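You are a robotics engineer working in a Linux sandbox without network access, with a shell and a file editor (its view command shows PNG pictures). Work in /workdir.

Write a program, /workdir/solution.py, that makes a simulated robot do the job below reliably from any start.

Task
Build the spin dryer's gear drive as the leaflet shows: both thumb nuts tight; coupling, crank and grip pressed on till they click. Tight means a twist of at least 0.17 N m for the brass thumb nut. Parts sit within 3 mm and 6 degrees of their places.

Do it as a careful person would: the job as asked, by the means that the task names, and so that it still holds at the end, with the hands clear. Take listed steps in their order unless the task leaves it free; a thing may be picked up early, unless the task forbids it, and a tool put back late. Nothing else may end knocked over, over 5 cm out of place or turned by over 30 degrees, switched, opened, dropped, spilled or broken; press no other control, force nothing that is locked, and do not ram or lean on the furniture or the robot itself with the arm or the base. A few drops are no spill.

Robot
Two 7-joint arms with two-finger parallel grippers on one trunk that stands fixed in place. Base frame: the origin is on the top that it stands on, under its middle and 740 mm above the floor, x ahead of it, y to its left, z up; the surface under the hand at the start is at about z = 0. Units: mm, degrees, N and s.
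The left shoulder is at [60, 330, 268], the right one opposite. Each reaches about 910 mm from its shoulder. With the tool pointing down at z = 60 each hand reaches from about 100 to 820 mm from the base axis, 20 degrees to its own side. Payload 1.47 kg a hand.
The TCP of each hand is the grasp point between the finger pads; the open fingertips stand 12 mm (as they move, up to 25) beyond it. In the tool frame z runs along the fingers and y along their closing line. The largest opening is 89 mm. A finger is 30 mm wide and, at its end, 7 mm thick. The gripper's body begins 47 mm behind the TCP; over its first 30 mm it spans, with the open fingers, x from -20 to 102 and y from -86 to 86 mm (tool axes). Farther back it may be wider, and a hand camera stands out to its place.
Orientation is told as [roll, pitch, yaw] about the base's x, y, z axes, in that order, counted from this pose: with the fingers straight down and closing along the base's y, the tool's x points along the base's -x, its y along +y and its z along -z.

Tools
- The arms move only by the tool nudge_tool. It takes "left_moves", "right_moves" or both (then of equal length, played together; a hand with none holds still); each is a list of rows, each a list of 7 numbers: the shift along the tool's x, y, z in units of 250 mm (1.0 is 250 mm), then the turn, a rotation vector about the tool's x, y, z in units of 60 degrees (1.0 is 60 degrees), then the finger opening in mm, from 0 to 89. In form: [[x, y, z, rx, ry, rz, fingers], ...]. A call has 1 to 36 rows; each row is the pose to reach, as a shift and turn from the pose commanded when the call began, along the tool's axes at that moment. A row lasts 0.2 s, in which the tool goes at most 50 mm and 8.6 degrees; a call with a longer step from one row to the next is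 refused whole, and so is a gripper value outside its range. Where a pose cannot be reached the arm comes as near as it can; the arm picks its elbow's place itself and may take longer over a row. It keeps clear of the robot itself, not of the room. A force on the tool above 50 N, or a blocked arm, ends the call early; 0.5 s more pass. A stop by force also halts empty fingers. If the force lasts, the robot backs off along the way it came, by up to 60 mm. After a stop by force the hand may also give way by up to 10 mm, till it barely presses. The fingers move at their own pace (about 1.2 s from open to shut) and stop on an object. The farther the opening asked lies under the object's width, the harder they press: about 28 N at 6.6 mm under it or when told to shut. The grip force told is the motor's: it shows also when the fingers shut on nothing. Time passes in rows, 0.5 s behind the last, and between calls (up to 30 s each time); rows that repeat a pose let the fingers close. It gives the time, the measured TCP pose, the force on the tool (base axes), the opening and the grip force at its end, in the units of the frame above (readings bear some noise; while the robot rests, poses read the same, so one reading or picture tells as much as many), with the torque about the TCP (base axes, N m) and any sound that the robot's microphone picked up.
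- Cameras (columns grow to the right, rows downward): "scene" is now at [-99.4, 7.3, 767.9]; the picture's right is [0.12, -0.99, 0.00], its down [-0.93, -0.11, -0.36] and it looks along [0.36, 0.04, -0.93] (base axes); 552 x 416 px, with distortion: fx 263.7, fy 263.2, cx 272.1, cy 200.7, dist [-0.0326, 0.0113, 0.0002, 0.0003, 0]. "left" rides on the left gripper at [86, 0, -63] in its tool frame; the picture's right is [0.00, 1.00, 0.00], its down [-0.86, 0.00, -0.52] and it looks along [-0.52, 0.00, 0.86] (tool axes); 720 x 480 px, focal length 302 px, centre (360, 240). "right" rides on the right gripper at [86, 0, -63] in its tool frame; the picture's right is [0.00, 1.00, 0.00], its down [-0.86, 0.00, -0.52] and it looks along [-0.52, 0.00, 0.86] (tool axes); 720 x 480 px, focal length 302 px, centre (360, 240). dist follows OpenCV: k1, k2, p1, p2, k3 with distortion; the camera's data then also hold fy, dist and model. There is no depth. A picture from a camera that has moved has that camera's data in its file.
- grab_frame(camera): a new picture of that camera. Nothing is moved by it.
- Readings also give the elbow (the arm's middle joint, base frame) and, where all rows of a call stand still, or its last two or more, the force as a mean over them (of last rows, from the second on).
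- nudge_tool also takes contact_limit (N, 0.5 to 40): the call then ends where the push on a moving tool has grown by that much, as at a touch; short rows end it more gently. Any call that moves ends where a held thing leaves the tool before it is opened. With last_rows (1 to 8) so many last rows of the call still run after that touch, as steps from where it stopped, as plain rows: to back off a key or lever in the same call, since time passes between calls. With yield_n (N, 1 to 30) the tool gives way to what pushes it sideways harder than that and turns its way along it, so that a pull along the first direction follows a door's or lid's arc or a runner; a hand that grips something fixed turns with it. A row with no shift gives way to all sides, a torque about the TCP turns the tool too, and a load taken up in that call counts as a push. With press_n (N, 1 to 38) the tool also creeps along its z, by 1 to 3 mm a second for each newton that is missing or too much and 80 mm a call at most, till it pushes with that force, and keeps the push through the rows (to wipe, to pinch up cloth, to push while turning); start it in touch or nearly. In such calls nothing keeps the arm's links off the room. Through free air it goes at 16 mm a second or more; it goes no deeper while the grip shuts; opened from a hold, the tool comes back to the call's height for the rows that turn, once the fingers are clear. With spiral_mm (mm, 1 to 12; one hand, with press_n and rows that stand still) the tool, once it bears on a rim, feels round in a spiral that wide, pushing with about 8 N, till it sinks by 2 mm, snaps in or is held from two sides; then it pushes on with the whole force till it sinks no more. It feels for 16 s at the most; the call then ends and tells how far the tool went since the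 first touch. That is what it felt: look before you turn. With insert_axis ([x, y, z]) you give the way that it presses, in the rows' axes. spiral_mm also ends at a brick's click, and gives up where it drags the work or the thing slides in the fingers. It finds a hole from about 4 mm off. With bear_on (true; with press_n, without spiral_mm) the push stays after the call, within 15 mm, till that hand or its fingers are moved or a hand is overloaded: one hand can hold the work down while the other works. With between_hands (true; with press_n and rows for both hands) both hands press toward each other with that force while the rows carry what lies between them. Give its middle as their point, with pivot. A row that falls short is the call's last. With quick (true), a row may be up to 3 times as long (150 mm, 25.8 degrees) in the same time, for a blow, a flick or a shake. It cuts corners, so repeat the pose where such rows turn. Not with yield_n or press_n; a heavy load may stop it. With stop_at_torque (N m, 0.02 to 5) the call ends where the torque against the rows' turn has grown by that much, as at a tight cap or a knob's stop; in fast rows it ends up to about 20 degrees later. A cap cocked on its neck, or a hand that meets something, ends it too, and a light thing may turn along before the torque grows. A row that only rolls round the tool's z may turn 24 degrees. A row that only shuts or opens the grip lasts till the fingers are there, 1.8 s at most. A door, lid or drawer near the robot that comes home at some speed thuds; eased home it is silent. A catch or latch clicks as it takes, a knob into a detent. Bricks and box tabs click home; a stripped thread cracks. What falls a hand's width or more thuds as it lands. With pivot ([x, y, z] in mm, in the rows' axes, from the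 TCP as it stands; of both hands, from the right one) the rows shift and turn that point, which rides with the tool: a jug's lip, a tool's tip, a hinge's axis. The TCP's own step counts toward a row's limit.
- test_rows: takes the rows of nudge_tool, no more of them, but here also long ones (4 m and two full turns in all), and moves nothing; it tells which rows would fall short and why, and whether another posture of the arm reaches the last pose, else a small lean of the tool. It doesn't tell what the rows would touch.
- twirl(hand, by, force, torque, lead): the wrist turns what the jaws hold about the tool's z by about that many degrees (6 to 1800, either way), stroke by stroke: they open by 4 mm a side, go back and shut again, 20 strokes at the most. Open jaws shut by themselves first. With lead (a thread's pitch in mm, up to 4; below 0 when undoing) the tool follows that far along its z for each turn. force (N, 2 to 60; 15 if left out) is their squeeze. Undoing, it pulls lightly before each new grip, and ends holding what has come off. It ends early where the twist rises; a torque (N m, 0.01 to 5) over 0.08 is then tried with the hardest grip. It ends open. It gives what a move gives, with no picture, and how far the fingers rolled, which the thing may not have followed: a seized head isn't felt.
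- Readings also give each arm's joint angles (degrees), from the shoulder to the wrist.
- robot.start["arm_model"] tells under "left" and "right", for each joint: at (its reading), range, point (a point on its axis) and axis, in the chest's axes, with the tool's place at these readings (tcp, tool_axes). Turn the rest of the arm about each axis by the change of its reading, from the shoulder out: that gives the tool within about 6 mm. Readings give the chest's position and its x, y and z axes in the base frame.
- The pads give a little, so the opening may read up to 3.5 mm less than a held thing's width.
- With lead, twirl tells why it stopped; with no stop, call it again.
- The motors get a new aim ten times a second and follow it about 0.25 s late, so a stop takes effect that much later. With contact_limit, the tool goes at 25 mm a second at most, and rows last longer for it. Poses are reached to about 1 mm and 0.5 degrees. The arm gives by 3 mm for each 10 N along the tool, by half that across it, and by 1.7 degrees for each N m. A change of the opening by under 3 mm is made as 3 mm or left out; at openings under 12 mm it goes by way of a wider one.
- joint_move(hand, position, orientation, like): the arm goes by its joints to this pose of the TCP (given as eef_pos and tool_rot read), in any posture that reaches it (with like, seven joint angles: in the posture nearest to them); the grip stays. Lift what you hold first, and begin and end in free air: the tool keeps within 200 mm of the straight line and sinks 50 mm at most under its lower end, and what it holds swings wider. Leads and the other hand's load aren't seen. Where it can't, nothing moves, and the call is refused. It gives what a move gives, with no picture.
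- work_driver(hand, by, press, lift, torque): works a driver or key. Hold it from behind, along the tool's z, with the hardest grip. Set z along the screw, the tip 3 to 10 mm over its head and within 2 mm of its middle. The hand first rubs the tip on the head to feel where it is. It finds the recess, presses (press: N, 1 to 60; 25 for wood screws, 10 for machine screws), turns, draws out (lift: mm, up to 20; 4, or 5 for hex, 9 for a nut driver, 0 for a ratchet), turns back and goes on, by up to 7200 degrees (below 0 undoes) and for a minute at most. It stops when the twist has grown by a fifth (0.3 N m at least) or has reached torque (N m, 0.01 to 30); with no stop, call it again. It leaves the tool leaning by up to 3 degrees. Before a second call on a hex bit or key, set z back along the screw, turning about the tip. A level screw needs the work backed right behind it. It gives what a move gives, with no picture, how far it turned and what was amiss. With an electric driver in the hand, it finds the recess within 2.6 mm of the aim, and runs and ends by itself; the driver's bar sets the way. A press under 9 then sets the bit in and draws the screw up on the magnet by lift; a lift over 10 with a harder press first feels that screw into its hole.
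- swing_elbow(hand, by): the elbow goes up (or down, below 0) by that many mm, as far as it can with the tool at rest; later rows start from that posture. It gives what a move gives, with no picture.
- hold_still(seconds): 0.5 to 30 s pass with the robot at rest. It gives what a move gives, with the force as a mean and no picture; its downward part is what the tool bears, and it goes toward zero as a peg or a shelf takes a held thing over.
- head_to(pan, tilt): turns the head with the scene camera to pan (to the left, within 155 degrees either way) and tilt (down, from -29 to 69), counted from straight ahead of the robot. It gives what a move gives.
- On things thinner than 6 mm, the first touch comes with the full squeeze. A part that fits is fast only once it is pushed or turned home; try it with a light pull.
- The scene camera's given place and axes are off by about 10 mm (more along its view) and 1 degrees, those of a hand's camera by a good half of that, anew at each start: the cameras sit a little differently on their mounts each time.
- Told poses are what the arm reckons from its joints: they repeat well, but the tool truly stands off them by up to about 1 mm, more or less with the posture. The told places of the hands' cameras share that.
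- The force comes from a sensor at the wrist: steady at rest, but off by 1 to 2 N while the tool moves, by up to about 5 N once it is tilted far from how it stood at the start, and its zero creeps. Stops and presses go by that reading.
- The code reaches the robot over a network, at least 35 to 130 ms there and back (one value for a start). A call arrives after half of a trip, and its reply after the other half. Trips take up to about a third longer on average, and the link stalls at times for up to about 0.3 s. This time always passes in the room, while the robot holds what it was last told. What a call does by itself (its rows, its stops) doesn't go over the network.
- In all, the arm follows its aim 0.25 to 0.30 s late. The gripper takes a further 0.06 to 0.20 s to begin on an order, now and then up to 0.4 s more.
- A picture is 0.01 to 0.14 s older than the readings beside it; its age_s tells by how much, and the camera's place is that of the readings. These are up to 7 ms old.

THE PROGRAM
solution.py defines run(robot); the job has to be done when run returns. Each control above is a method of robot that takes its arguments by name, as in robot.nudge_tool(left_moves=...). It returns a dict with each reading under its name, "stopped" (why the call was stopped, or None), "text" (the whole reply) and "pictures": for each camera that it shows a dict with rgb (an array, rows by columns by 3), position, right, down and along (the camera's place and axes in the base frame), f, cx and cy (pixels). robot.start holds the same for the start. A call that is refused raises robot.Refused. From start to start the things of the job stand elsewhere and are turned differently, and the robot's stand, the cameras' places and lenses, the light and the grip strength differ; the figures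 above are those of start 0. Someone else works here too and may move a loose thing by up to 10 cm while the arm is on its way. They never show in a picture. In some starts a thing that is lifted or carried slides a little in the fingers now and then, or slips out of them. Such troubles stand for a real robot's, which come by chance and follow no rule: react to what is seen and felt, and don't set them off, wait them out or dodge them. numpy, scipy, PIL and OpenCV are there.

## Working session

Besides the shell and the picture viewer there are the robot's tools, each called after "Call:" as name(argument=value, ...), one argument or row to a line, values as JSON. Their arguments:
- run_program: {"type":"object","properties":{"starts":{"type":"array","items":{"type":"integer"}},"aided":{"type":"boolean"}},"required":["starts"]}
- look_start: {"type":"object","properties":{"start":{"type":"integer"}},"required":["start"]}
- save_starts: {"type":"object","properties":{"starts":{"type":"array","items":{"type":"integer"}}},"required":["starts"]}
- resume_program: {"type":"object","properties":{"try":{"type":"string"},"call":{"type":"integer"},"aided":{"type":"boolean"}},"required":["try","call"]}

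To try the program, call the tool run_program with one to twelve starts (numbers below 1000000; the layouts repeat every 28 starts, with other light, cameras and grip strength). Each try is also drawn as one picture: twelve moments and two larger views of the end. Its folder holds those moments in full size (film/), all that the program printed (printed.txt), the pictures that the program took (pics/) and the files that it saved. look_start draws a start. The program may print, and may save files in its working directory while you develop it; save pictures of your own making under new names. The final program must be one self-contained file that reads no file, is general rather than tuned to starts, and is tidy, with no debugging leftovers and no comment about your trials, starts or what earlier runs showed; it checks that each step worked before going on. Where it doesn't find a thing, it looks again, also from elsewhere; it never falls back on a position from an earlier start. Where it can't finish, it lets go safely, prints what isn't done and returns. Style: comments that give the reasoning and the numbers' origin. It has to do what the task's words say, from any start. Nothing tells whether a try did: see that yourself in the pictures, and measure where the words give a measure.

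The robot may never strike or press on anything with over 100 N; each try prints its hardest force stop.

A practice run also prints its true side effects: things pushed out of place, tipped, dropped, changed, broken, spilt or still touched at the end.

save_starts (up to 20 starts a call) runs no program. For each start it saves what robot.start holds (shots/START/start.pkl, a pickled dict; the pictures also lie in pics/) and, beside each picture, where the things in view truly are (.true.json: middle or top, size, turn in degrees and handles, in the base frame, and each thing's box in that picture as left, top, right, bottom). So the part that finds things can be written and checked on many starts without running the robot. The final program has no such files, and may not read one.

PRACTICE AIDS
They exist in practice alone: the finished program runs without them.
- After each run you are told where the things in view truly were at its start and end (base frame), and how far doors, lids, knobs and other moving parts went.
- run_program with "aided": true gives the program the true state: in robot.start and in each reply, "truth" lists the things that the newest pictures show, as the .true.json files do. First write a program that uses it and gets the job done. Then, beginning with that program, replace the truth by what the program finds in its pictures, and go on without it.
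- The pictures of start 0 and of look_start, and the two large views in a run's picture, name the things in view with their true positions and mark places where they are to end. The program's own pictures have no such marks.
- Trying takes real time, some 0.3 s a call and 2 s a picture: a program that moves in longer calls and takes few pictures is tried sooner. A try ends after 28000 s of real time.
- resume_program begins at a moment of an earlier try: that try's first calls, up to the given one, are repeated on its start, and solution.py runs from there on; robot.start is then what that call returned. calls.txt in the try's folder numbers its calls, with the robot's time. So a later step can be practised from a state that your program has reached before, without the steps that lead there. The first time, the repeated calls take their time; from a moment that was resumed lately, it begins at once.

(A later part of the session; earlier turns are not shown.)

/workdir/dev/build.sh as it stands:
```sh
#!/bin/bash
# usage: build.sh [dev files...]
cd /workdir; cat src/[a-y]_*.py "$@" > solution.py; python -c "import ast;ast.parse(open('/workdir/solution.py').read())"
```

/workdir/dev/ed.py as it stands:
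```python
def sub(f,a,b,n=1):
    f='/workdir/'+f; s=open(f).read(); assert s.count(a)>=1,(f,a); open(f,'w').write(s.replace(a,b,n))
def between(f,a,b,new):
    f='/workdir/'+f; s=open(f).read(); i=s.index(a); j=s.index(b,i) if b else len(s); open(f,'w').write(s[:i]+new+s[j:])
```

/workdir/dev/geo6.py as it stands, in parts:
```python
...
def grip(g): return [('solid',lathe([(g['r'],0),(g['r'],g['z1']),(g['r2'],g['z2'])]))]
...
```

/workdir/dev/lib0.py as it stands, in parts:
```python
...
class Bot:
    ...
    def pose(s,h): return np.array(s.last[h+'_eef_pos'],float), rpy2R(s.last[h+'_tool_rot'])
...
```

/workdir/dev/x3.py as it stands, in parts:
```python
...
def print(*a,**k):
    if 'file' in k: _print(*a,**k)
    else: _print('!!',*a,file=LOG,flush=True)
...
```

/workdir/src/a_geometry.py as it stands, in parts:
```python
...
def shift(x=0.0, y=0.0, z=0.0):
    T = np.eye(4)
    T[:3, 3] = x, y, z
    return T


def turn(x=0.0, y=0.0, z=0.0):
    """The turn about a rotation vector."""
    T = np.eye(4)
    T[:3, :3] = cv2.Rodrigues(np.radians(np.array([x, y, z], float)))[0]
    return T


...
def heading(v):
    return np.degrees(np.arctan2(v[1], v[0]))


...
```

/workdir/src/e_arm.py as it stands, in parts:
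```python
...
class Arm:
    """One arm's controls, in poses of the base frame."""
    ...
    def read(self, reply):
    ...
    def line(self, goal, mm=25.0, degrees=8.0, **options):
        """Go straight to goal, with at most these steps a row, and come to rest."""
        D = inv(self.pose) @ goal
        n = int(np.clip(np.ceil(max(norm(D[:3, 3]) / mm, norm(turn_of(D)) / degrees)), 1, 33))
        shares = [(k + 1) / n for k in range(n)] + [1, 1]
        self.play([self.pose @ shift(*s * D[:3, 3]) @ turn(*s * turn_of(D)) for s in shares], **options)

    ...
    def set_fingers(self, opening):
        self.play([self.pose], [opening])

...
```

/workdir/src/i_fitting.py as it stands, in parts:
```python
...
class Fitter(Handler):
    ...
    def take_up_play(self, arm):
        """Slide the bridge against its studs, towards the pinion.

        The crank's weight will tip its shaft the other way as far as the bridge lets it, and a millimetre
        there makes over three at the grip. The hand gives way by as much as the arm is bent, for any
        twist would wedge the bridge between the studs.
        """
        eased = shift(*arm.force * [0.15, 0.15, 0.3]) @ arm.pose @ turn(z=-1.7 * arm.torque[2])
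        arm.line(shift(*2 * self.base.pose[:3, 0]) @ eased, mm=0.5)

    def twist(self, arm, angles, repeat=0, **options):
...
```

View /tmp/b.png

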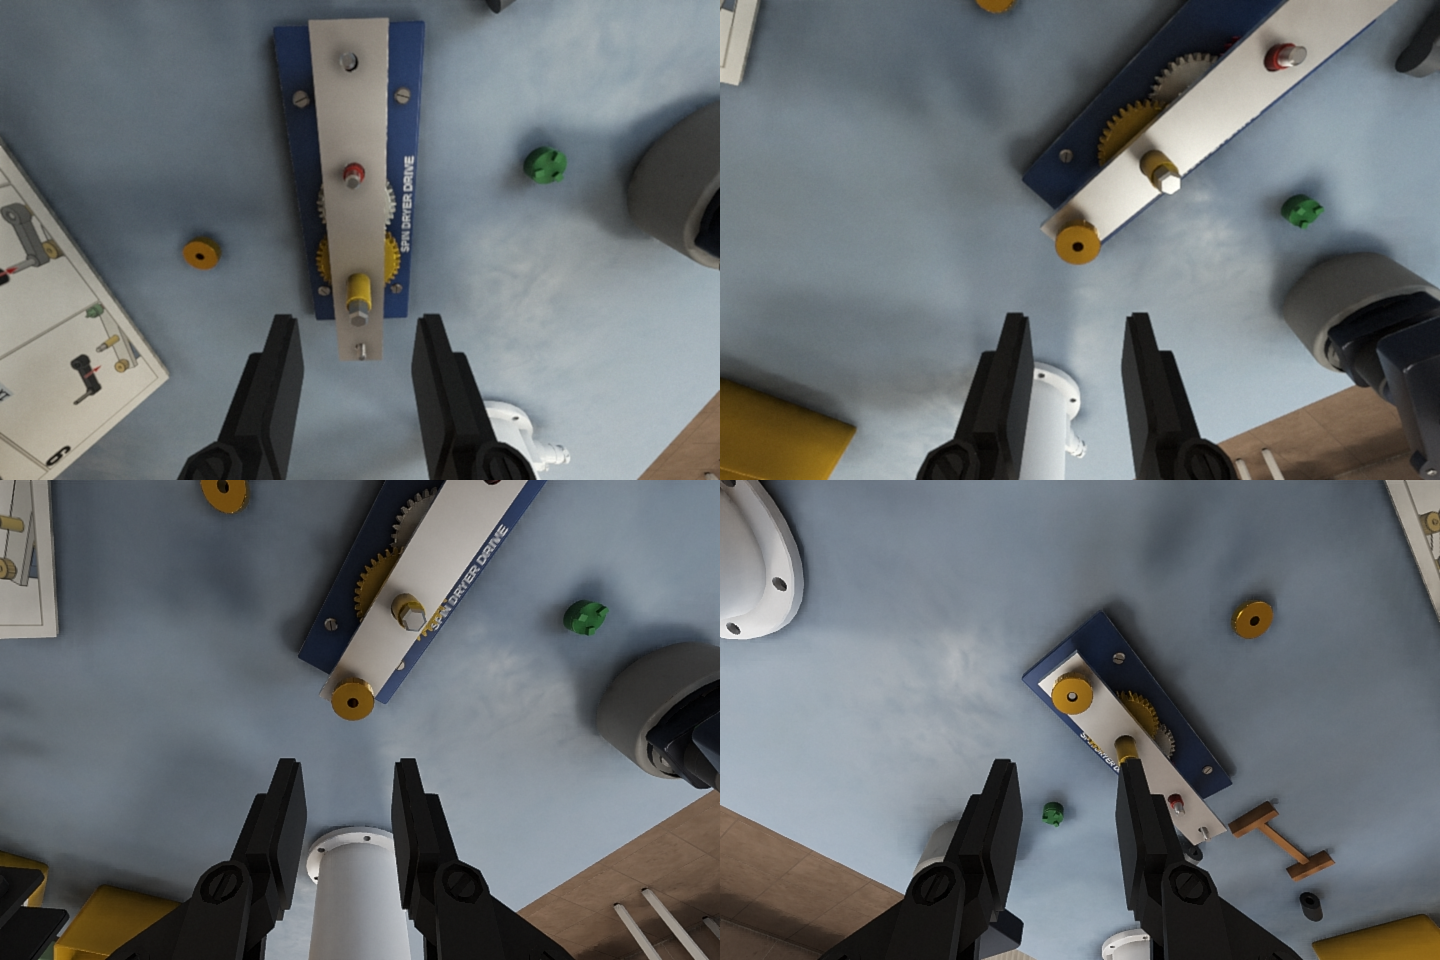

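```bash
cd /workdir && sed -n '/^class Arm/,$p' src/e_arm.py | head -150; cat src/y_run.py; cat > dev/z_play.py <<'E'

def run(robot):
    def show(n, r):
        print(n, np.round(r["left_eef_pos"], 2), np.round(r["left_tool_rot"], 2), "F", np.round(r["left_force"], 1), "T", np.round(r["left_wrist_torque"], 2), r.get("stopped"))
    print(robot.start["text"][:1500])
    show("start", robot.start)
E
dev/build.sh dev/z_play.py
```

```text
class Arm:
    """One arm's controls, in poses of the base frame."""

    def __init__(self, robot, side):
        self.robot, self.side = robot, side
        self.clicked = False  # whether a click was heard since this was last reset
        self.read(robot.start)
        self.asked = 89.0  # the opening last asked for
        self.load = None  # (part, its pose in the tool frame)
        self.came_from = self.joints  # the posture in which its last leg through the room began
        self.clear_z = None  # while the hand is down at its work: the height that it came from
        self.told_camera = inv(self.pose) @ told_pose(robot.start["pictures"][side])
        self.camera = self.told_camera  # the camera's true pose in the tool frame, once calibrated
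        self.trust = 0.0  # how well the fingers' outline bore that pose out

    def read(self, reply):
        self.pose = shift(*reply[self.side + "_eef_pos"])
        self.pose[:3, :3] = Rotation.from_euler("xyz", reply[self.side + "_tool_rot"], degrees=True).as_matrix()
        self.pose = self.pose @ TOOL_DOWN
        self.joints = np.array(reply[self.side + "_joint angles"], float)
        self.opening = reply[self.side + "_grip_width"]
        self.force = np.array(reply[self.side + "_force"], float)
        self.torque = np.array(reply[self.side + "_wrist_torque"], float)
        self.stopped = reply["stopped"]
        heard = [line for line in reply["text"].splitlines() if line.startswith("heard")]
        self.clicked |= any(word in line for line in heard for word in ("snap", "click"))

    def play(self, poses, openings=None, **options):
        """One row for each pose; the fingers stay as asked, or take these openings."""
        openings = openings or [self.asked] * len(poses)
        steps = [inv(self.pose) @ T for T in poses]
        rows = [np.r_[D[:3, 3] / 250, turn_of(D) / 60, opening].round(6).tolist()
                for D, opening in zip(steps, openings)]
        self.asked = openings[-1]
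        self.read(self.robot.nudge_tool(**{self.side + "_moves": rows}, **options))

    def line(self, goal, mm=25.0, degrees=8.0, **options):
        """Go straight to goal, with at most these steps a row, and come to rest."""
        D = inv(self.pose) @ goal
        n = int(np.clip(np.ceil(max(norm(D[:3, 3]) / mm, norm(turn_of(D)) / degrees)), 1, 33))
        shares = [(k + 1) / n for k in range(n)] + [1, 1]
        self.play([self.pose @ shift(*s * D[:3, 3]) @ turn(*s * turn_of(D)) for s in shares], **options)

    def go(self, goal, **options):
        """The same, where nothing ought to be in the way."""
        self.line(goal, **options)
        if self.stopped or self.off(goal):
            raise Blocked(f"the {self.side} hand did not get there: {self.stopped or 'out of reach'}")

    def set_fingers(self, opening):
        self.play([self.pose], [opening])

    def joint_move(self, q):
        goal = frames(self.side, q)[2][0]
        angles = Rotation.from_matrix((goal @ TOOL_DOWN)[:3, :3]).as_euler("xyz", degrees=True)
        self.read(self.robot.joint_move(hand=self.side, position=goal[:3, 3].tolist(),
                                        orientation=angles.tolist(), like=q.tolist()))

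    def push(self, most, farthest):
        """From a touch, press down with up to that force till it clicks or has gone that far; then ease off.

        The arm gives by 0.3 mm/N along the tool and 0.15 across. It also bends sideways under a push,
        which would cock the part or turn the crank, so each step gives way to the side force and
        takes back half of the drift.
        A held part is rocked about its foot as well: that takes the friction out of the fit, which
        is about half of the force needed.
        """
        start, free, aim = self.pose, self.force, np.zeros(3)
        for _ in range(18):
            load = self.force - free
            if self.clicked or start[2, 3] - self.pose[2, 3] > farthest or (load[2] > most - 2 and not self.load):
                break
            step = np.r_[np.clip(0.2 * load[:2] + (start - self.pose)[:2, 3] / 2, -1.5, 1.5), -min(0.3 * (most - load[2]), 2.5)]
            goal, rocking = shift(*step) @ self.pose, []
            if self.load and load[2] > most - 6:
                foot = shift(*self.load[1][:3, 3])
                rocking = [goal @ foot @ turn(x=4 * np.sin(k * np.pi / 4)) @ inv(foot) for k in range(1, 16)]
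            self.play(rocking + [goal] * 2)
            if self.stopped:
                return
            aim += step
        self.play([shift(*(self.pose - start)[:3, 3] - aim) @ self.pose] * 2)

    def tighten(self, by, torque):
        """Turn a nut on by that many degrees at the most; the twist that it took, if it stopped."""
        self.read(self.robot.twirl(hand=self.side, by=float(by), torque=torque, lead=1.0))
        self.asked = self.opening
        slipped_at = re.search(r"at about ([\d.]+) N m", self.stopped or "")
        return float(slipped_at[1]) if slipped_at else torque * ("torque asked" in (self.stopped or ""))

    def trace(self, q):
        """Lead the tool along the way that the joints would take to q."""
        n = int(np.abs(q - self.joints).sum() / 3) + 2
        poses = list(frames(self.side, np.linspace(self.joints, q, n))[2][1:])
        for k in range(0, len(poses), 18):
            self.play(poses[k:k + 18])
            if self.stopped or self.off(poses[k:k + 18][-1]):
                return

    def off(self, goal):
        """Whether the tool has stayed clearly short of goal."""
        miss = inv(self.pose) @ goal
        return norm(miss[:3, 3]) > 4 or norm(turn_of(miss)) > 3

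    def look(self, picture=None):
        picture = picture or self.robot.grab_frame(camera=self.side)["pictures"][self.side]
        if self.trust < 0.92 and not self.load:
            self.calibrate(View(picture, self.told_camera))
        tool = told_pose(picture) @ inv(self.told_camera)
        view = View(picture, tool @ self.camera, [(fingers(self.opening), tool)])
        view.tool = tool
        return view

    def calibrate(self, view):
        """Find where the camera truly sits from the outline of the fingers in its picture."""
        body = fingers(self.opening)
        # Its told place is off by about 5 mm and half a degree, which is more than one fit finds.
        guesses = [self.told_camera @ inv(self.camera)] + [shift(*at) for at in box(*[(-6, 6)] * 3)]
        for guess in guesses:
            T = view.fit(body, guess, [5, 5, 5, 0.5, 0.5, 0.5], self.told_camera, reach=30)
            if view.match(body, T) > self.trust:
                self.camera, self.trust = inv(T) @ self.told_camera, view.match(body, T)
            if self.trust > 0.88:
                break


def run(robot):
    fitter = Fitter(robot)
    fitter.build()
    fitter.let_go()
    undone = [part.kind.name for part in fitter.parts if not part.done]
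    if not fitter.aimed:
        undone.append("turning the crank to its place")
    print("Not done: " + ", ".join(undone) if undone else "The gear drive is built.")
```

Call:
resume_program(
  try="065_start283",
  call=260,
)

```text
start 283: the program ran to its end; ended at 501 s after 0 calls; force stops 0; side effects: wg bridge is still touched; picture: runs/066_start283/film.png
truly, at the start (base frame, mm): red pinion middle [104.0, -87.0, 28.0], turned -59.0 degrees; white double gear middle [179.0, 375.0, 16.0], turned -85.0 degrees; black spacer middle [170.0, 32.0, 7.0], turned 162.0 degrees; yellow crank gear middle [173.0, 263.0, 31.0], turned 106.0 degrees; silver bridge plate middle [310.0, -170.0, 18.0], turned -73.0 degrees; brass thumb nut middle [347.0, 98.0, 7.0], turned 168.0 degrees; brass thumb nut middle [245.0, -263.0, 7.0], turned 166.0 degrees; green coupling middle [116.0, 6.0, 8.0], turned 25.0 degrees; grey crank middle [187.0, -111.0, 11.0], turned -50.0 degrees; black crank grip middle [314.0, -323.0, 11.0], turned -93.0 degrees; gear drive leaflet middle [550.0, 77.0, 133.0], turned -76.0 degrees; yellow spares bin middle [377.0, -507.0, 35.0], turned -87.0 degrees; bridge rest middle [311.0, -173.0, 7.0], turned -73.0 degrees; yellow spares bin middle [592.0, -455.0, 35.0], turned -81.0 degrees
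truly, at the end (base frame, mm): red pinion middle [241.0, 9.0, 40.0], turned 79.0 degrees; white double gear middle [236.0, 42.0, 28.0], turned 140.0 degrees; yellow crank gear middle [231.0, 78.0, 54.0], turned 4.0 degrees; silver bridge plate middle [235.0, 49.0, 49.0], turned -82.0 degrees; brass thumb nut middle [347.0, 98.0, 7.0], turned 168.0 degrees; brass thumb nut middle [245.0, -263.0, 7.0], turned 166.0 degrees; green coupling middle [116.0, 6.0, 8.0], turned 25.0 degrees; grey crank middle [187.0, -111.0, 11.0], turned -50.0 degrees; black crank grip middle [314.0, -323.0, 11.0], turned -93.0 degrees; bridge rest middle [311.0, -173.0, 7.0], turned -73.0 degrees; gear drive leaflet middle [550.0, 77.0, 133.0], turned -76.0 degrees
time_s: 501.0
left_eef_pos: [235.0, 48.7, 69.7]
left_tool_rot: [0.2, 0.5, 97.3]
left_force: [-3.3, -0.9, 7.8]
left_mean force: [0.63, 0.77, 5.35]
left_wrist_torque: [-0.12, -0.02, 1.01]
left_grip_width: 32.3
left_grip_force: 27.8
left_joint angles: [54.6, -8.8, 3.6, 156.9, 1.8, 31.6, -26.1]
left_elbow: [61.2, 323.2, 565.9]
right_eef_pos: [-17.5, -92.3, 350.6]
right_tool_rot: [0.0, 0.2, -101.9]
right_force: [0.3, 0.0, -0.2]
right_mean force: [0.25, 0.14, -0.23]
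right_wrist_torque: [-0.01, 0.04, 0.01]
right_grip_width: 21.8
right_grip_force: 0.0
right_joint angles: [108.2, -44.4, -0.1, 133.5, -0.1, 90.8, 30.0]
right_elbow: [113.0, -489.0, 514.0]
left joints allow a turn about the tool's z of: [150.0, -210.0]
the left tool went since the first touch: [-0.4, 2.1, -1.4]
chest position: [0.0, -0.1, 267.8]
chest axes: [[1.0, 0.0, 0.0001], [0.0, 1.0, 0.0], [-0.0001, 0.0, 1.0]]
head pan, tilt: [6.4, 67.3]
start [235.   48.7  69.7] [ 0.2  0.5 97.3] F [-3.3 -0.9  7.8] T [-0.12 -0.02  1.01] None
```

```bash
cd /workdir && cat > dev/z_play.py <<'E'

def run(robot):
    arm = Arm(robot, "left"); arm.asked = 0
    way = np.array([0.148, -0.989, 0])
    def show(n):
        print(n, arm.pose[:3, 3].round(2), round(heading(arm.pose[:, 0]), 2), "F", arm.force, "along", round(arm.force @ way, 1), "T", arm.torque, arm.opening, arm.stopped)
    show("start")
    for _ in range(3):
        arm.line(shift(*arm.force * [0.15, 0.15, 0.3]) @ arm.pose @ turn(z=-1.7 * arm.torque[2]), mm=0.5); show("ease")
    for _ in range(3):
        arm.line(shift(*way) @ arm.pose, mm=0.5); show("slide")
    arm.set_fingers(arm.opening + 8); show("open")
    arm.line(shift(z=80) @ arm.pose); show("up")
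E
dev/build.sh dev/z_play.py
```

```text
(no output)
```

Call:
resume_program(
  try="065_start283",
  call=260,
)

```text
start 283: the program crashed; ended at 501 s after 0 calls; force stops 0; side effects: wg bridge is still touched; picture: runs/067_start283/film.png
truly, at the start (base frame, mm): red pinion middle [104.0, -87.0, 28.0], turned -59.0 degrees; white double gear middle [179.0, 375.0, 16.0], turned -85.0 degrees; black spacer middle [170.0, 32.0, 7.0], turned 162.0 degrees; yellow crank gear middle [173.0, 263.0, 31.0], turned 106.0 degrees; silver bridge plate middle [310.0, -170.0, 18.0], turned -73.0 degrees; brass thumb nut middle [347.0, 98.0, 7.0], turned 168.0 degrees; brass thumb nut middle [245.0, -263.0, 7.0], turned 166.0 degrees; green coupling middle [116.0, 6.0, 8.0], turned 25.0 degrees; grey crank middle [187.0, -111.0, 11.0], turned -50.0 degrees; black crank grip middle [314.0, -323.0, 11.0], turned -93.0 degrees; gear drive leaflet middle [550.0, 77.0, 133.0], turned -76.0 degrees; yellow spares bin middle [377.0, -507.0, 35.0], turned -87.0 degrees; bridge rest middle [311.0, -173.0, 7.0], turned -73.0 degrees; yellow spares bin middle [592.0, -455.0, 35.0], turned -81.0 degrees
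truly, at the end (base frame, mm): red pinion middle [241.0, 9.0, 40.0], turned 79.0 degrees; white double gear middle [236.0, 42.0, 28.0], turned 140.0 degrees; yellow crank gear middle [231.0, 78.0, 54.0], turned 4.0 degrees; silver bridge plate middle [235.0, 49.0, 49.0], turned -82.0 degrees; brass thumb nut middle [347.0, 98.0, 7.0], turned 168.0 degrees; brass thumb nut middle [245.0, -263.0, 7.0], turned 166.0 degrees; green coupling middle [116.0, 6.0, 8.0], turned 25.0 degrees; grey crank middle [187.0, -111.0, 11.0], turned -50.0 degrees; black crank grip middle [314.0, -323.0, 11.0], turned -93.0 degrees; bridge rest middle [311.0, -173.0, 7.0], turned -73.0 degrees; gear drive leaflet middle [550.0, 77.0, 133.0], turned -76.0 degrees
Traceback (most recent call last):
  File "solution.py", line 2358, in run
    arm = Arm(robot, "left"); arm.asked = 0
  File "solution.py", line 856, in __init__
    self.told_camera = inv(self.pose) @ told_pose(robot.start["pictures"][side])
                                                  ~~~~~~~~~~~~~~~~~~~~~~~^^^^^^
KeyError: 'left'
```

```bash
cd /workdir && sed -i 's/arm = Arm(robot, "left"); arm.asked = 0/arm = Arm.__new__(Arm); arm.robot, arm.side, arm.clicked = robot, "left", False; arm.read(robot.start); arm.asked = 0/' dev/z_play.py && dev/build.sh dev/z_play.py
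```

```text
(no output)
```

Call:
resume_program(
  try="065_start283",
  call=260,
)

```text
start 283: the program ran to its end; ended at 514 s after 8 calls; force stops 0; side effects: none; picture: runs/068_start283/film.png
truly, at the start (base frame, mm): red pinion middle [104.0, -87.0, 28.0], turned -59.0 degrees; white double gear middle [179.0, 375.0, 16.0], turned -85.0 degrees; black spacer middle [170.0, 32.0, 7.0], turned 162.0 degrees; yellow crank gear middle [173.0, 263.0, 31.0], turned 106.0 degrees; silver bridge plate middle [310.0, -170.0, 18.0], turned -73.0 degrees; brass thumb nut middle [347.0, 98.0, 7.0], turned 168.0 degrees; brass thumb nut middle [245.0, -263.0, 7.0], turned 166.0 degrees; green coupling middle [116.0, 6.0, 8.0], turned 25.0 degrees; grey crank middle [187.0, -111.0, 11.0], turned -50.0 degrees; black crank grip middle [314.0, -323.0, 11.0], turned -93.0 degrees; gear drive leaflet middle [550.0, 77.0, 133.0], turned -76.0 degrees; yellow spares bin middle [377.0, -507.0, 35.0], turned -87.0 degrees; bridge rest middle [311.0, -173.0, 7.0], turned -73.0 degrees; yellow spares bin middle [592.0, -455.0, 35.0], turned -81.0 degrees
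truly, at the end (base frame, mm): red pinion middle [241.0, 9.0, 40.0], turned 79.0 degrees; white double gear middle [236.0, 42.0, 28.0], turned 140.0 degrees; yellow crank gear middle [231.0, 78.0, 54.0], turned 4.0 degrees; silver bridge plate middle [235.0, 48.0, 49.0], turned -82.0 degrees; brass thumb nut middle [347.0, 98.0, 7.0], turned 168.0 degrees; brass thumb nut middle [245.0, -263.0, 7.0], turned 166.0 degrees; green coupling middle [116.0, 6.0, 8.0], turned 25.0 degrees; grey crank middle [187.0, -111.0, 11.0], turned -50.0 degrees; black crank grip middle [314.0, -323.0, 11.0], turned -93.0 degrees; bridge rest middle [311.0, -173.0, 7.0], turned -73.0 degrees; gear drive leaflet middle [550.0, 77.0, 133.0], turned -76.0 degrees
start [235.   48.7  69.7] -82.7 F [-3.3 -0.9  7.8] along 0.4 T [-0.12 -0.02  1.01] 32.3 None
ease [235.   48.5  69.7] -83.0 F [ 0.6 -2.9  2.3] along 3.0 T [-0.07 -0.02  0.56] 32.3 None
ease [234.9  48.6  69.7] -82.7 F [ 2.2 -3.6  0.1] along 3.9 T [0.1  0.02 0.15] 32.0 None
ease [235.   48.6  69.7] -82.6 F [-0.1 -2.7  2. ] along 2.7 T [-0.18  0.02  0.07] 32.0 None
slide [235.   48.6  69.7] -82.5 F [-0.6 -0.4  3.1] along 0.3 T [-0.18 -0.02  0.08] 32.0 None
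slide [235.   48.5  69.7] -82.5 F [-0.9  2.   4.5] along -2.1 T [-0.18 -0.08  0.08] 32.0 None
slide [235.2  47.5  69.3] -82.4 F [-0.7  1.7  4.4] along -1.8 T [-0.09 -0.08  0.09] 32.0 None
open [235.1  47.8  69.3] -82.4 F [-0.2 -0.1 -0.5] along 0.1 T [ 0.   -0.03  0.01] 40.5 None
up [235.1  46.9 148. ] -82.4 F [-0.3 -0.3 -0.6] along 0.3 T [ 0.04 -0.03  0.01] 40.5 None
```

```bash
cd /workdir && python - <<'E'
exec(open('dev/ed.py').read())
sub('src/i_fitting.py','''        there makes over three at the grip. The hand gives way by as much as the arm is bent, for any
        twist would wedge the bridge between the studs.
        """
        eased = shift(*arm.force * [0.15, 0.15, 0.3]) @ arm.pose @ turn(z=-1.7 * arm.torque[2])
        arm.line(shift(*2 * self.base.pose[:3, 0]) @ eased, mm=0.5)
''','''        there makes over three at the grip. The hand first gives way by as much as the arm is bent, for
        any twist would wedge the bridge between the studs.
        """
        for _ in range(2):
            arm.line(shift(*arm.force * [0.15, 0.15, 0.3]) @ arm.pose @ turn(z=-1.7 * arm.torque[2]), mm=0.5)
        way = self.base.pose[:3, 0]
        for _ in range(6):  # millimetres: two of play, the rest for the give of arm and pads
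            arm.line(shift(*way) @ arm.pose, mm=0.5)
            if -arm.force @ way > 4:  # sliding takes about 2 N
                break
''')
E
cat > dev/z_play.py <<'E'

def run(robot):
    arm = Arm.__new__(Arm); arm.robot, arm.side, arm.clicked = robot, "left", False; arm.read(robot.start); arm.asked = 0
    way = np.array([0.148, -0.989, 0])
    line = arm.line
    def traced(*a, **k):
        line(*a, **k); print(arm.pose[:3, 3].round(2), round(heading(arm.pose[:, 0]), 2), "F", arm.force, "along", round(arm.force @ way, 1), "T", arm.torque, arm.opening, arm.stopped)
    arm.line = traced
    class F: 
        class base: pose = turn(z=heading(way))
    Fitter.take_up_play(F, arm)
    arm.set_fingers(arm.opening + 8)
    arm.line(shift(z=80) @ arm.pose)
E
dev/build.sh dev/z_play.py
```

```text
(no output)
```

Call:
resume_program(
  try="065_start283",
  call=260,
)

```text
start 283: the program ran to its end; ended at 515 s after 9 calls; force stops 0; side effects: none; picture: runs/069_start283/film.png
truly, at the start (base frame, mm): red pinion middle [104.0, -87.0, 28.0], turned -59.0 degrees; white double gear middle [179.0, 375.0, 16.0], turned -85.0 degrees; black spacer middle [170.0, 32.0, 7.0], turned 162.0 degrees; yellow crank gear middle [173.0, 263.0, 31.0], turned 106.0 degrees; silver bridge plate middle [310.0, -170.0, 18.0], turned -73.0 degrees; brass thumb nut middle [347.0, 98.0, 7.0], turned 168.0 degrees; brass thumb nut middle [245.0, -263.0, 7.0], turned 166.0 degrees; green coupling middle [116.0, 6.0, 8.0], turned 25.0 degrees; grey crank middle [187.0, -111.0, 11.0], turned -50.0 degrees; black crank grip middle [314.0, -323.0, 11.0], turned -93.0 degrees; gear drive leaflet middle [550.0, 77.0, 133.0], turned -76.0 degrees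; yellow spares bin middle [377.0, -507.0, 35.0], turned -87.0 degrees; bridge rest middle [311.0, -173.0, 7.0], turned -73.0 degrees; yellow spares bin middle [592.0, -455.0, 35.0], turned -81.0 degrees
truly, at the end (base frame, mm): red pinion middle [241.0, 9.0, 40.0], turned 79.0 degrees; white double gear middle [236.0, 42.0, 28.0], turned 140.0 degrees; yellow crank gear middle [231.0, 78.0, 54.0], turned 4.0 degrees; silver bridge plate middle [235.0, 48.0, 49.0], turned -82.0 degrees; brass thumb nut middle [347.0, 98.0, 7.0], turned 168.0 degrees; brass thumb nut middle [245.0, -263.0, 7.0], turned 166.0 degrees; green coupling middle [116.0, 6.0, 8.0], turned 25.0 degrees; grey crank middle [187.0, -111.0, 11.0], turned -50.0 degrees; black crank grip middle [314.0, -323.0, 11.0], turned -93.0 degrees; bridge rest middle [311.0, -173.0, 7.0], turned -73.0 degrees; gear drive leaflet middle [550.0, 77.0, 133.0], turned -76.0 degrees
[235.   48.5  69.7] -82.9 F [ 0.3 -2.4  2.9] along 2.4 T [-0.05 -0.03  0.51] 32.3 None
[234.9  48.6  69.7] -82.7 F [ 1.9 -3.3 -0.1] along 3.5 T [-0.09 -0.02  0.13] 32.0 None
[234.9  48.6  69.7] -82.6 F [ 2.3 -1.   1. ] along 1.3 T [-0.16 -0.06  0.14] 32.0 None
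[234.8  48.5  69.7] -82.5 F [2.  0.9 2.4] along -0.6 T [-0.11 -0.05  0.17] 32.0 None
[234.7  48.2  69.6] -82.4 F [1.1 1.8 3. ] along -1.6 T [-0.06 -0.18  0.2 ] 32.0 None
[235.   47.2  69.5] -82.4 F [1.4 2.1 3.1] along -1.9 T [-0.05 -0.15  0.21] 32.0 None
[235.3  47.   69.5] -82.5 F [-0.1  5.   5.5] along -5.0 T [ 0.17 -0.11  0.25] 32.0 None
[235.   45.8 148. ] -82.9 F [ 0.1 -0.5 -0.7] along 0.5 T [0.07 0.02 0.01] 40.5 None
```

```bash
cd /workdir && dev/build.sh && python -m py_compile solution.py && cp solution.py /tmp/solution_070.py && diff /tmp/solution_064.py solution.py; grep -c "^def run" solution.py
```

```text
2121,2122c2121,2122
<         there makes over three at the grip. The hand gives way by as much as the arm is bent, for any
<         twist would wedge the bridge between the studs.
---
>         there makes over three at the grip. The hand first gives way by as much as the arm is bent, for
>         any twist would wedge the bridge between the studs.
2124,2125c2124,2130
<         eased = shift(*arm.force * [0.15, 0.15, 0.3]) @ arm.pose @ turn(z=-1.7 * arm.torque[2])
<         arm.line(shift(*2 * self.base.pose[:3, 0]) @ eased, mm=0.5)
---
>         for _ in range(2):
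>             arm.line(shift(*arm.force * [0.15, 0.15, 0.3]) @ arm.pose @ turn(z=-1.7 * arm.torque[2]), mm=0.5)
>         way = self.base.pose[:3, 0]
>         for _ in range(6):  # millimetres: two of play, the rest for the give of arm and pads
>             arm.line(shift(*way) @ arm.pose, mm=0.5)
>             if -arm.force @ way > 4:  # sliding takes about 2 N
>                 break
1
```

Call:
run_program(
  starts=[290,291,292,293,294,295,296,297,298,299],
)

```text
start 290: the program ran to its end; ended at 1190 s after 626 calls; force stops 0; side effects: none; picture: runs/070_start290/film.png
truly, at the start (base frame, mm): red pinion middle [210.0, 269.0, 28.0], turned -87.0 degrees; white double gear middle [345.0, 128.0, 16.0], turned -82.0 degrees; black spacer middle [218.0, -164.0, 7.0], turned -145.0 degrees; yellow crank gear middle [202.0, 201.0, 31.0], turned 18.0 degrees; silver bridge plate middle [252.0, -290.0, 18.0], turned -96.0 degrees; brass thumb nut middle [391.0, -108.0, 7.0], turned 70.0 degrees; brass thumb nut middle [138.0, 116.0, 7.0], turned 87.0 degrees; green coupling middle [164.0, -370.0, 8.0], turned 168.0 degrees; grey crank middle [59.0, -114.0, 11.0], turned -26.0 degrees; black crank grip middle [152.0, 60.0, 11.0], turned -115.0 degrees; gear drive leaflet middle [545.0, -105.0, 133.0], turned -104.0 degrees; bridge rest middle [252.0, -292.0, 7.0], turned -96.0 degrees; yellow spares bin middle [431.0, -597.0, 35.0], turned -97.0 degrees; yellow spares bin middle [210.0, -586.0, 35.0], turned -103.0 degrees
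truly, at the end (base frame, mm): red pinion middle [225.0, -53.0, 40.0], turned 42.0 degrees; white double gear middle [229.0, -19.0, 28.0], turned -103.0 degrees; yellow crank gear middle [234.0, 17.0, 54.0], turned 22.0 degrees; silver bridge plate middle [229.0, -14.0, 48.0], turned -98.0 degrees; brass thumb nut middle [242.0, 74.0, 58.0], turned 90.0 degrees; brass thumb nut middle [218.0, -100.0, 58.0], turned 109.0 degrees; green coupling middle [225.0, -53.0, 68.0], turned 88.0 degrees; grey crank middle [238.0, 47.0, 93.0], turned -98.0 degrees; black crank grip middle [243.0, 78.0, 105.0], turned -105.0 degrees; yellow spares bin middle [573.0, 494.0, 35.0], turned -100.0 degrees; gear drive leaflet middle [545.0, -105.0, 133.0], turned -104.0 degrees; yellow spares bin middle [357.0, 535.0, 35.0], turned -95.0 degrees; bridge rest middle [251.0, -292.0, 7.0], turned -95.0 degrees
the black crank grip lies otherwise than it seemed
The gear drive is built.

start 291: the program ran to its end; ended at 1534 s after 773 calls; force stops 0; side effects: none; picture: runs/070_start291/film.png
truly, at the start (base frame, mm): red pinion middle [382.0, -377.0, 28.0], turned -57.0 degrees; white double gear middle [175.0, -173.0, 16.0], turned -175.0 degrees; black spacer middle [273.0, -127.0, 7.0], turned -138.0 degrees; yellow crank gear middle [334.0, -28.0, 31.0], turned 134.0 degrees; silver bridge plate middle [316.0, -519.0, 18.0], turned -87.0 degrees; brass thumb nut middle [384.0, -218.0, 7.0], turned -153.0 degrees; brass thumb nut middle [190.0, -393.0, 7.0], turned 21.0 degrees; green coupling middle [205.0, -546.0, 8.0], turned 32.0 degrees; grey crank middle [30.0, -546.0, 11.0], turned 47.0 degrees; black crank grip middle [417.0, -299.0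, 11.0], turned -118.0 degrees; gear drive leaflet middle [590.0, -194.0, 133.0], turned -95.0 degrees; yellow spares bin middle [517.0, 300.0, 35.0], turned -87.0 degrees
truly, at the end (base frame, mm): red pinion middle [133.0, -317.0, 8.0], turned 5.0 degrees; white double gear middle [175.0, -173.0, 16.0], turned -175.0 degrees; black spacer middle [273.0, -127.0, 7.0], turned -138.0 degrees; yellow crank gear middle [334.0, -28.0, 31.0], turned 134.0 degrees; silver bridge plate middle [316.0, -519.0, 18.0], turned -87.0 degrees; brass thumb nut middle [384.0, -218.0, 7.0], turned -153.0 degrees; brass thumb nut middle [190.0, -393.0, 7.0], turned 21.0 degrees; black crank grip middle [417.0, -299.0, 11.0], turned -118.0 degrees; yellow spares bin middle [517.0, 300.0, 35.0], turned -87.0 degrees; gear drive leaflet middle [590.0, -194.0, 133.0], turned -95.0 degrees; yellow spares bin middle [297.0, 292.0, 35.0], turned -82.0 degrees
the right arm did not get there: stopped (right hand): the held thing left the tool; the commanded pose is now the measured one
the red pinion slipped out of the fingers
no hand can get at the red pinion
there is no room to look from several sides
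not found: red pinion
there is no room to look from several sides
not found: red pinion
there is no room to look from several sides
not found: red pinion
there is no room to look from several sides
not found: red pinion
there is no room to look from several sides
not found: red pinion
there is no room to look from several sides
not found: red pinion
there is no room to look from several sides
not found: red pinion
there is no room to look from several sides
not found: red pinion
there is no room to look from several sides
not found: red pinion
there is no room to look from several sides
Not done: red pinion, white double gear, black spacer, yellow crank gear, silver bridge plate, brass thumb nut, brass thumb nut, green coupling, grey crank, black crank grip, turning the crank to its place

start 292: the program ran to its end; ended at 1082 s after 551 calls; force stops 0; side effects: none; picture: runs/070_start292/film.png
truly, at the start (base frame, mm): red pinion middle [225.0, -163.0, 28.0], turned -145.0 degrees; white double gear middle [337.0, -106.0, 16.0], turned 156.0 degrees; black spacer middle [408.0, -216.0, 7.0], turned -13.0 degrees; yellow crank gear middle [212.0, -26.0, 31.0], turned -113.0 degrees; silver bridge plate middle [356.0, -493.0, 18.0], turned -88.0 degrees; brass thumb nut middle [184.0, -342.0, 7.0], turned -140.0 degrees; brass thumb nut middle [421.0, -267.0, 7.0], turned 1.0 degrees; green coupling middle [388.0, -351.0, 8.0], turned 143.0 degrees; black crank grip middle [152.0, -190.0, 11.0], turned 122.0 degrees; bridge rest middle [356.0, -496.0, 7.0], turned -88.0 degrees; gear drive leaflet middle [585.0, -284.0, 133.0], turned -99.0 degrees; yellow spares bin middle [431.0, 277.0, 35.0], turned -95.0 degrees; yellow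 spares bin middle [647.0, 236.0, 35.0], turned -100.0 degrees
truly, at the end (base frame, mm): white double gear middle [300.0, -276.0, 28.0], turned 148.0 degrees; yellow crank gear middle [305.0, -240.0, 54.0], turned 141.0 degrees; silver bridge plate middle [300.0, -270.0, 48.0], turned -99.0 degrees; brass thumb nut middle [288.0, -357.0, 58.0], turned -127.0 degrees; brass thumb nut middle [313.0, -183.0, 58.0], turned -113.0 degrees; green coupling middle [294.0, -309.0, 67.0], turned 139.0 degrees; grey crank middle [310.0, -210.0, 93.0], turned -99.0 degrees; black crank grip middle [315.0, -178.0, 105.0], turned 3.0 degrees; bridge rest middle [357.0, -496.0, 7.0], turned -88.0 degrees; gear drive leaflet middle [585.0, -284.0, 133.0], turned -99.0 degrees; yellow spares bin middle [277.0, -842.0, 35.0], turned -103.0 degrees
the grey crank slipped out of the fingers
the black crank grip lies otherwise than it seemed
The gear drive is built.

start 293: the program ran to its end; ended at 1344 s after 703 calls; force stops 0; side effects: none; picture: runs/070_start293/film.png
truly, at the start (base frame, mm): red pinion middle [250.0, -37.0, 28.0], turned -111.0 degrees; white double gear middle [161.0, -28.0, 16.0], turned 156.0 degrees; black spacer middle [202.0, -117.0, 7.0], turned -12.0 degrees; yellow crank gear middle [187.0, -208.0, 31.0], turned -95.0 degrees; silver bridge plate middle [339.0, -507.0, 18.0], turned -112.0 degrees; brass thumb nut middle [32.0, -461.0, 7.0], turned 59.0 degrees; brass thumb nut middle [212.0, -461.0, 7.0], turned -89.0 degrees; green coupling middle [207.0, -298.0, 8.0], turned -171.0 degrees; grey crank middle [472.0, -517.0, 11.0], turned -177.0 degrees; black crank grip middle [142.0, -394.0, 11.0],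 turned -167.0 degrees; gear drive leaflet middle [586.0, -150.0, 133.0], turned -83.0 degrees; yellow spares bin middle [356.0, -797.0, 35.0], turned -96.0 degrees
truly, at the end (base frame, mm): red pinion middle [301.0, -267.0, 40.0], turned 126.0 degrees; white double gear middle [302.0, -233.0, 28.0], turned 129.0 degrees; black spacer middle [302.0, -197.0, 17.0], turned -162.0 degrees; yellow crank gear middle [302.0, -197.0, 54.0], turned 148.0 degrees; silver bridge plate middle [301.0, -228.0, 48.0], turned -91.0 degrees; brass thumb nut middle [301.0, -315.0, 58.0], turned 147.0 degrees; brass thumb nut middle [303.0, -139.0, 58.0], turned 95.0 degrees; green coupling middle [301.0, -267.0, 67.0], turned 7.0 degrees; grey crank middle [302.0, -166.0, 93.0], turned -92.0 degrees; black crank grip middle [304.0, -134.0, 105.0], turned 43.0 degrees; yellow spares bin middle [357.0, 333.0, 35.0], turned -88.0 degrees; yellow spares bin middle [577.0, 320.0, 35.0], turned -93.0 degrees; gear drive leaflet middle [586.0, -150.0, 133.0], turned -83.0 degrees; bridge rest middle [339.0, -509.0, 7.0], turned -112.0 degrees
the right arm did not get there: stopped (right hand): the held thing left the tool; the commanded pose is now the measured one
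the grey crank slipped out of the fingers
the black crank grip lies otherwise than it seemed
the right arm did not get there: stopped (right hand): the held thing left the tool; the commanded pose is now the measured one
the black crank grip slipped out of the fingers
The gear drive is built.

start 294: the program ran to its end; ended at 1341 s after 694 calls; force stops 0; side effects: none; picture: runs/070_start294/film.png
truly, at the start (base frame, mm): red pinion middle [367.0, -220.0, 28.0], turned -158.0 degrees; white double gear middle [232.0, -25.0, 16.0], turned 18.0 degrees; black spacer middle [332.0, -389.0, 7.0], turned 160.0 degrees; yellow crank gear middle [367.0, -65.0, 31.0], turned -78.0 degrees; silver bridge plate middle [397.0, -538.0, 18.0], turned -100.0 degrees; brass thumb nut middle [155.0, -505.0, 7.0], turned 53.0 degrees; brass thumb nut middle [419.0, -275.0, 7.0], turned 7.0 degrees; green coupling middle [173.0, -254.0, 8.0], turned -79.0 degrees; grey crank middle [243.0, -496.0, 11.0], turned 31.0 degrees; black crank grip middle [184.0, -598.0, 11.0], turned -99.0 degrees; gear drive leaflet middle [589.0, -147.0, 133.0], turned -89.0 degrees; yellow spares bin middle [345.0, -829.0, 35.0], turned -95.0 degrees
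truly, at the end (base frame, mm): red pinion middle [282.0, -300.0, 40.0], turned -55.0 degrees; white double gear middle [282.0, -266.0, 28.0], turned 124.0 degrees; yellow crank gear middle [281.0, -230.0, 54.0], turned -30.0 degrees; silver bridge plate middle [281.0, -261.0, 48.0], turned -90.0 degrees; brass thumb nut middle [282.0, -348.0, 58.0], turned -151.0 degrees; brass thumb nut middle [281.0, -172.0, 58.0], turned 33.0 degrees; green coupling middle [282.0, -300.0, 68.0], turned 66.0 degrees; grey crank middle [281.0, -200.0, 93.0], turned -90.0 degrees; black crank grip middle [281.0, -168.0, 105.0], turned 24.0 degrees; bridge rest middle [397.0, -541.0, 7.0], turned -100.0 degrees; gear drive leaflet middle [589.0, -147.0, 133.0], turned -89.0 degrees
the grey crank slipped out of the fingers
the right arm did not get there: stopped (right hand): the held thing left the tool; the commanded pose is now the measured one
the grey crank slipped out of the fingers
the right arm did not get there: stopped (right hand): the held thing left the tool; the commanded pose is now the measured one
the black crank grip slipped out of the fingers
The gear drive is built.

start 295: the program ran to its end; ended at 1359 s after 685 calls; force stops 0; side effects: none; picture: runs/070_start295/film.png
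truly, at the start (base frame, mm): red pinion middle [60.0, -65.0, 28.0], turned 105.0 degrees; white double gear middle [155.0, -41.0, 16.0], turned -80.0 degrees; black spacer middle [185.0, 128.0, 7.0], turned 46.0 degrees; yellow crank gear middle [237.0, 48.0, 31.0], turned -58.0 degrees; silver bridge plate middle [308.0, -445.0, 18.0], turned -94.0 degrees; brass thumb nut middle [333.0, -267.0, 7.0], turned 125.0 degrees; brass thumb nut middle [222.0, -345.0, 7.0], turned -7.0 degrees; green coupling middle [151.0, -133.0, 8.0], turned 123.0 degrees; grey crank middle [37.0, -147.0, 11.0], turned -117.0 degrees; black crank grip middle [335.0, -165.0, 11.0], turned -149.0 degrees; bridge rest middle [308.0, -448.0, 7.0], turned -94.0 degrees; gear drive leaflet middle [513.0, -247.0, 133.0], turned -99.0 degrees
truly, at the end (base frame, mm): red pinion middle [239.0, -203.0, 40.0], turned 3.0 degrees; white double gear middle [242.0, -170.0, 28.0], turned -156.0 degrees; yellow crank gear middle [244.0, -133.0, 54.0], turned 28.0 degrees; silver bridge plate middle [242.0, -164.0, 48.0], turned -95.0 degrees; brass thumb nut middle [236.0, -251.0, 58.0], turned -95.0 degrees; brass thumb nut middle [249.0, -75.0, 59.0], turned 147.0 degrees; green coupling middle [239.0, -203.0, 68.0], turned -146.0 degrees; grey crank middle [245.0, -103.0, 93.0], turned -92.0 degrees; black crank grip middle [246.0, -71.0, 105.0], turned -73.0 degrees; yellow spares bin middle [553.0, 365.0, 35.0], turned -96.0 degrees; gear drive leaflet middle [513.0, -247.0, 133.0], turned -99.0 degrees; yellow spares bin middle [335.0, 392.0, 35.0], turned -91.0 degrees; bridge rest middle [308.0, -448.0, 7.0], turned -94.0 degrees
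the black crank grip lies otherwise than it seemed
the left arm did not get there: stopped (left hand): the held thing left the tool; the commanded pose is now the measured one
the black crank grip slipped out of the fingers
the left arm did not get there: stopped (left hand): the held thing left the tool; the commanded pose is now the measured one
the black crank grip slipped out of the fingers
The gear drive is built.

start 296: the program ran to its end; ended at 1344 s after 726 calls; force stops 0; side effects: none; picture: runs/070_start296/film.png
truly, at the start (base frame, mm): red pinion middle [73.0, 73.0, 28.0], turned -133.0 degrees; white double gear middle [194.0, 154.0, 16.0], turned -171.0 degrees; black spacer middle [87.0, 209.0, 7.0], turned 27.0 degrees; yellow crank gear middle [312.0, 4.0, 31.0], turned -32.0 degrees; silver bridge plate middle [446.0, -253.0, 18.0], turned -28.0 degrees; brass thumb nut middle [297.0, -369.0, 7.0], turned 28.0 degrees; brass thumb nut middle [361.0, -311.0, 7.0], turned 163.0 degrees; green coupling middle [384.0, -71.0, 8.0], turned -142.0 degrees; grey crank middle [219.0, -221.0, 11.0], turned -129.0 degrees; black crank grip middle [224.0, -322.0, 11.0], turned 45.0 degrees; gear drive leaflet middle [497.0, 56.0, 133.0], turned -46.0 degrees; yellow spares bin middle [631.0, -448.0, 35.0], turned -55.0 degrees; bridge rest middle [449.0, -254.0, 7.0], turned -28.0 degrees
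truly, at the end (base frame, mm): red pinion middle [242.0, -84.0, 40.0], turned 91.0 degrees; white double gear middle [220.0, -59.0, 28.0], turned 2.0 degrees; yellow crank gear middle [197.0, -31.0, 54.0], turned 131.0 degrees; silver bridge plate middle [217.0, -54.0, 48.0], turned -50.0 degrees; brass thumb nut middle [159.0, 13.0, 59.0], turned 11.0 degrees; brass thumb nut middle [273.0, -121.0, 58.0], turned 101.0 degrees; green coupling middle [242.0, -84.0, 68.0], turned -49.0 degrees; grey crank middle [177.0, -7.0, 93.0], turned -50.0 degrees; black crank grip middle [157.0, 17.0, 105.0], turned 96.0 degrees; bridge rest middle [449.0, -254.0, 7.0], turned -28.0 degrees; yellow spares bin middle [631.0, -448.0, 35.0], turned -55.0 degrees; gear drive leaflet middle [497.0, 56.0, 133.0], turned -46.0 degrees
the left arm did not get there: stopped (left hand): the held thing left the tool; the commanded pose is now the measured one
the black spacer slipped out of the fingers
the right arm did not get there: stopped (right hand): the held thing left the tool; the commanded pose is now the measured one
the black crank grip slipped out of the fingers
The gear drive is built.

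start 297: the program ran to its end; ended at 1050 s after 565 calls; force stops 0; side effects: none; picture: runs/070_start297/film.png
truly, at the start (base frame, mm): red pinion middle [357.0, -116.0, 28.0], turned 17.0 degrees; white double gear middle [177.0, -151.0, 16.0], turned -145.0 degrees; black spacer middle [212.0, -335.0, 7.0], turned -13.0 degrees; yellow crank gear middle [273.0, -136.0, 31.0], turned 157.0 degrees; silver bridge plate middle [330.0, -507.0, 18.0], turned -64.0 degrees; brass thumb nut middle [390.0, -350.0, 7.0], turned 32.0 degrees; brass thumb nut middle [202.0, -566.0, 7.0], turned -66.0 degrees; green coupling middle [165.0, -335.0, 8.0], turned -128.0 degrees; grey crank middle [295.0, -689.0, 11.0], turned -88.0 degrees; black crank grip middle [107.0, -524.0, 11.0], turned -3.0 degrees; yellow spares bin middle [385.0, 247.0, 35.0], turned -91.0 degrees; yellow spares bin middle [604.0, 221.0, 35.0], turned -96.0 degrees; yellow spares bin middle [317.0, -881.0, 35.0], turned -99.0 degrees
truly, at the end (base frame, mm): red pinion middle [293.0, -349.0, 40.0], turned 145.0 degrees; white double gear middle [296.0, -315.0, 28.0], turned 118.0 degrees; black spacer middle [298.0, -279.0, 17.0], turned -47.0 degrees; yellow crank gear middle [298.0, -279.0, 54.0], turned 144.0 degrees; silver bridge plate middle [296.0, -309.0, 48.0], turned -94.0 degrees; brass thumb nut middle [302.0, -221.0, 58.0], turned -132.0 degrees; brass thumb nut middle [290.0, -396.0, 58.0], turned -128.0 degrees; green coupling middle [293.0, -349.0, 68.0], turned 144.0 degrees; grey crank middle [301.0, -249.0, 93.0], turned -96.0 degrees; black crank grip middle [304.0, -217.0, 105.0], turned -18.0 degrees; gear drive leaflet middle [542.0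, -366.0, 133.0], turned -93.0 degrees; bridge rest middle [331.0, -509.0, 7.0], turned -64.0 degrees; yellow spares bin middle [604.0, 221.0, 35.0], turned -96.0 degrees
the right arm finds no free way
The gear drive is built.

start 298: the program ran to its end; ended at 1135 s after 562 calls; force stops 0; side effects: none; picture: runs/070_start298/film.png
truly, at the start (base frame, mm): red pinion middle [444.0, -92.0, 28.0], turned -112.0 degrees; white double gear middle [411.0, -215.0, 16.0], turned 129.0 degrees; black spacer middle [393.0, -125.0, 7.0], turned 154.0 degrees; yellow crank gear middle [243.0, -25.0, 31.0], turned -114.0 degrees; silver bridge plate middle [333.0, -438.0, 18.0], turned -115.0 degrees; brass thumb nut middle [119.0, -155.0, 7.0], turned -99.0 degrees; brass thumb nut middle [325.0, -164.0, 7.0], turned -52.0 degrees; grey crank middle [142.0, -234.0, 11.0], turned 90.0 degrees; black crank grip middle [194.0, -348.0, 11.0], turned -176.0 degrees; bridge rest middle [332.0, -440.0, 7.0], turned -115.0 degrees; gear drive leaflet middle [576.0, -244.0, 133.0], turned -97.0 degrees; yellow spares bin middle [439.0, -796.0, 35.0], turned -99.0 degrees; yellow spares bin middle [218.0, -779.0, 35.0], turned -105.0 degrees
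truly, at the end (base frame, mm): red pinion middle [248.0, -246.0, 40.0], turned 127.0 degrees; white double gear middle [254.0, -213.0, 28.0], turned -162.0 degrees; black spacer middle [260.0, -177.0, 17.0], turned -122.0 degrees; yellow crank gear middle [261.0, -177.0, 54.0], turned 141.0 degrees; silver bridge plate middle [255.0, -207.0, 48.0], turned -100.0 degrees; brass thumb nut middle [240.0, -293.0, 58.0], turned -13.0 degrees; brass thumb nut middle [270.0, -120.0, 58.0], turned 176.0 degrees; green coupling middle [248.0, -246.0, 67.0], turned -143.0 degrees; grey crank middle [265.0, -147.0, 93.0], turned -99.0 degrees; black crank grip middle [270.0, -116.0, 105.0], turned 73.0 degrees; gear drive leaflet middle [576.0, -244.0, 133.0], turned -97.0 degrees; bridge rest middle [332.0, -440.0, 7.0], turned -115.0 degrees; yellow spares bin middle [399.0, 337.0, 35.0], turned -97.0 degrees; yellow spares bin middle [614.0, 290.0, 35.0], turned -102.0 degrees
the black crank grip lies otherwise than it seemed
The gear drive is built.

start 299: the program ran to its end; ended at 1190 s after 617 calls; force stops 0; side effects: none; picture: runs/070_start299/film.png
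truly, at the start (base frame, mm): red pinion middle [236.0, -111.0, 28.0], turned 142.0 degrees; white double gear middle [40.0, 128.0, 16.0], turned -156.0 degrees; black spacer middle [108.0, -135.0, 7.0], turned 125.0 degrees; yellow crank gear middle [89.0, 36.0, 31.0], turned 30.0 degrees; silver bridge plate middle [355.0, -153.0, 18.0], turned -40.0 degrees; brass thumb nut middle [497.0, -208.0, 7.0], turned -45.0 degrees; brass thumb nut middle [345.0, 98.0, 7.0], turned 78.0 degrees; green coupling middle [270.0, -216.0, 8.0], turned 53.0 degrees; grey crank middle [74.0, -215.0, 11.0], turned 114.0 degrees; black crank grip middle [439.0, -73.0, 11.0], turned 122.0 degrees; gear drive leaflet middle [483.0, 182.0, 133.0], turned -65.0 degrees; yellow spares bin middle [563.0, -429.0, 35.0], turned -63.0 degrees; bridge rest middle [357.0, -155.0, 7.0], turned -40.0 degrees
truly, at the end (base frame, mm): white double gear middle [216.0, 19.0, 28.0], turned -48.0 degrees; yellow crank gear middle [197.0, 50.0, 54.0], turned 176.0 degrees; silver bridge plate middle [213.0, 24.0, 48.0], turned -58.0 degrees; brass thumb nut middle [259.0, -51.0, 58.0], turned -174.0 degrees; brass thumb nut middle [167.0, 99.0, 58.0], turned -47.0 degrees; green coupling middle [234.0, -10.0, 67.0], turned -98.0 degrees; grey crank middle [182.0, 76.0, 93.0], turned -60.0 degrees; black crank grip middle [166.0, 104.0, 105.0], turned 41.0 degrees; gear drive leaflet middle [483.0, 182.0, 133.0], turned -65.0 degrees; bridge rest middle [358.0, -154.0, 7.0], turned -40.0 degrees
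the right arm did not get there: stopped (right hand): the held thing left the tool; the commanded pose is now the measured one
the black crank grip slipped out of the fingers
The gear drive is built.
```

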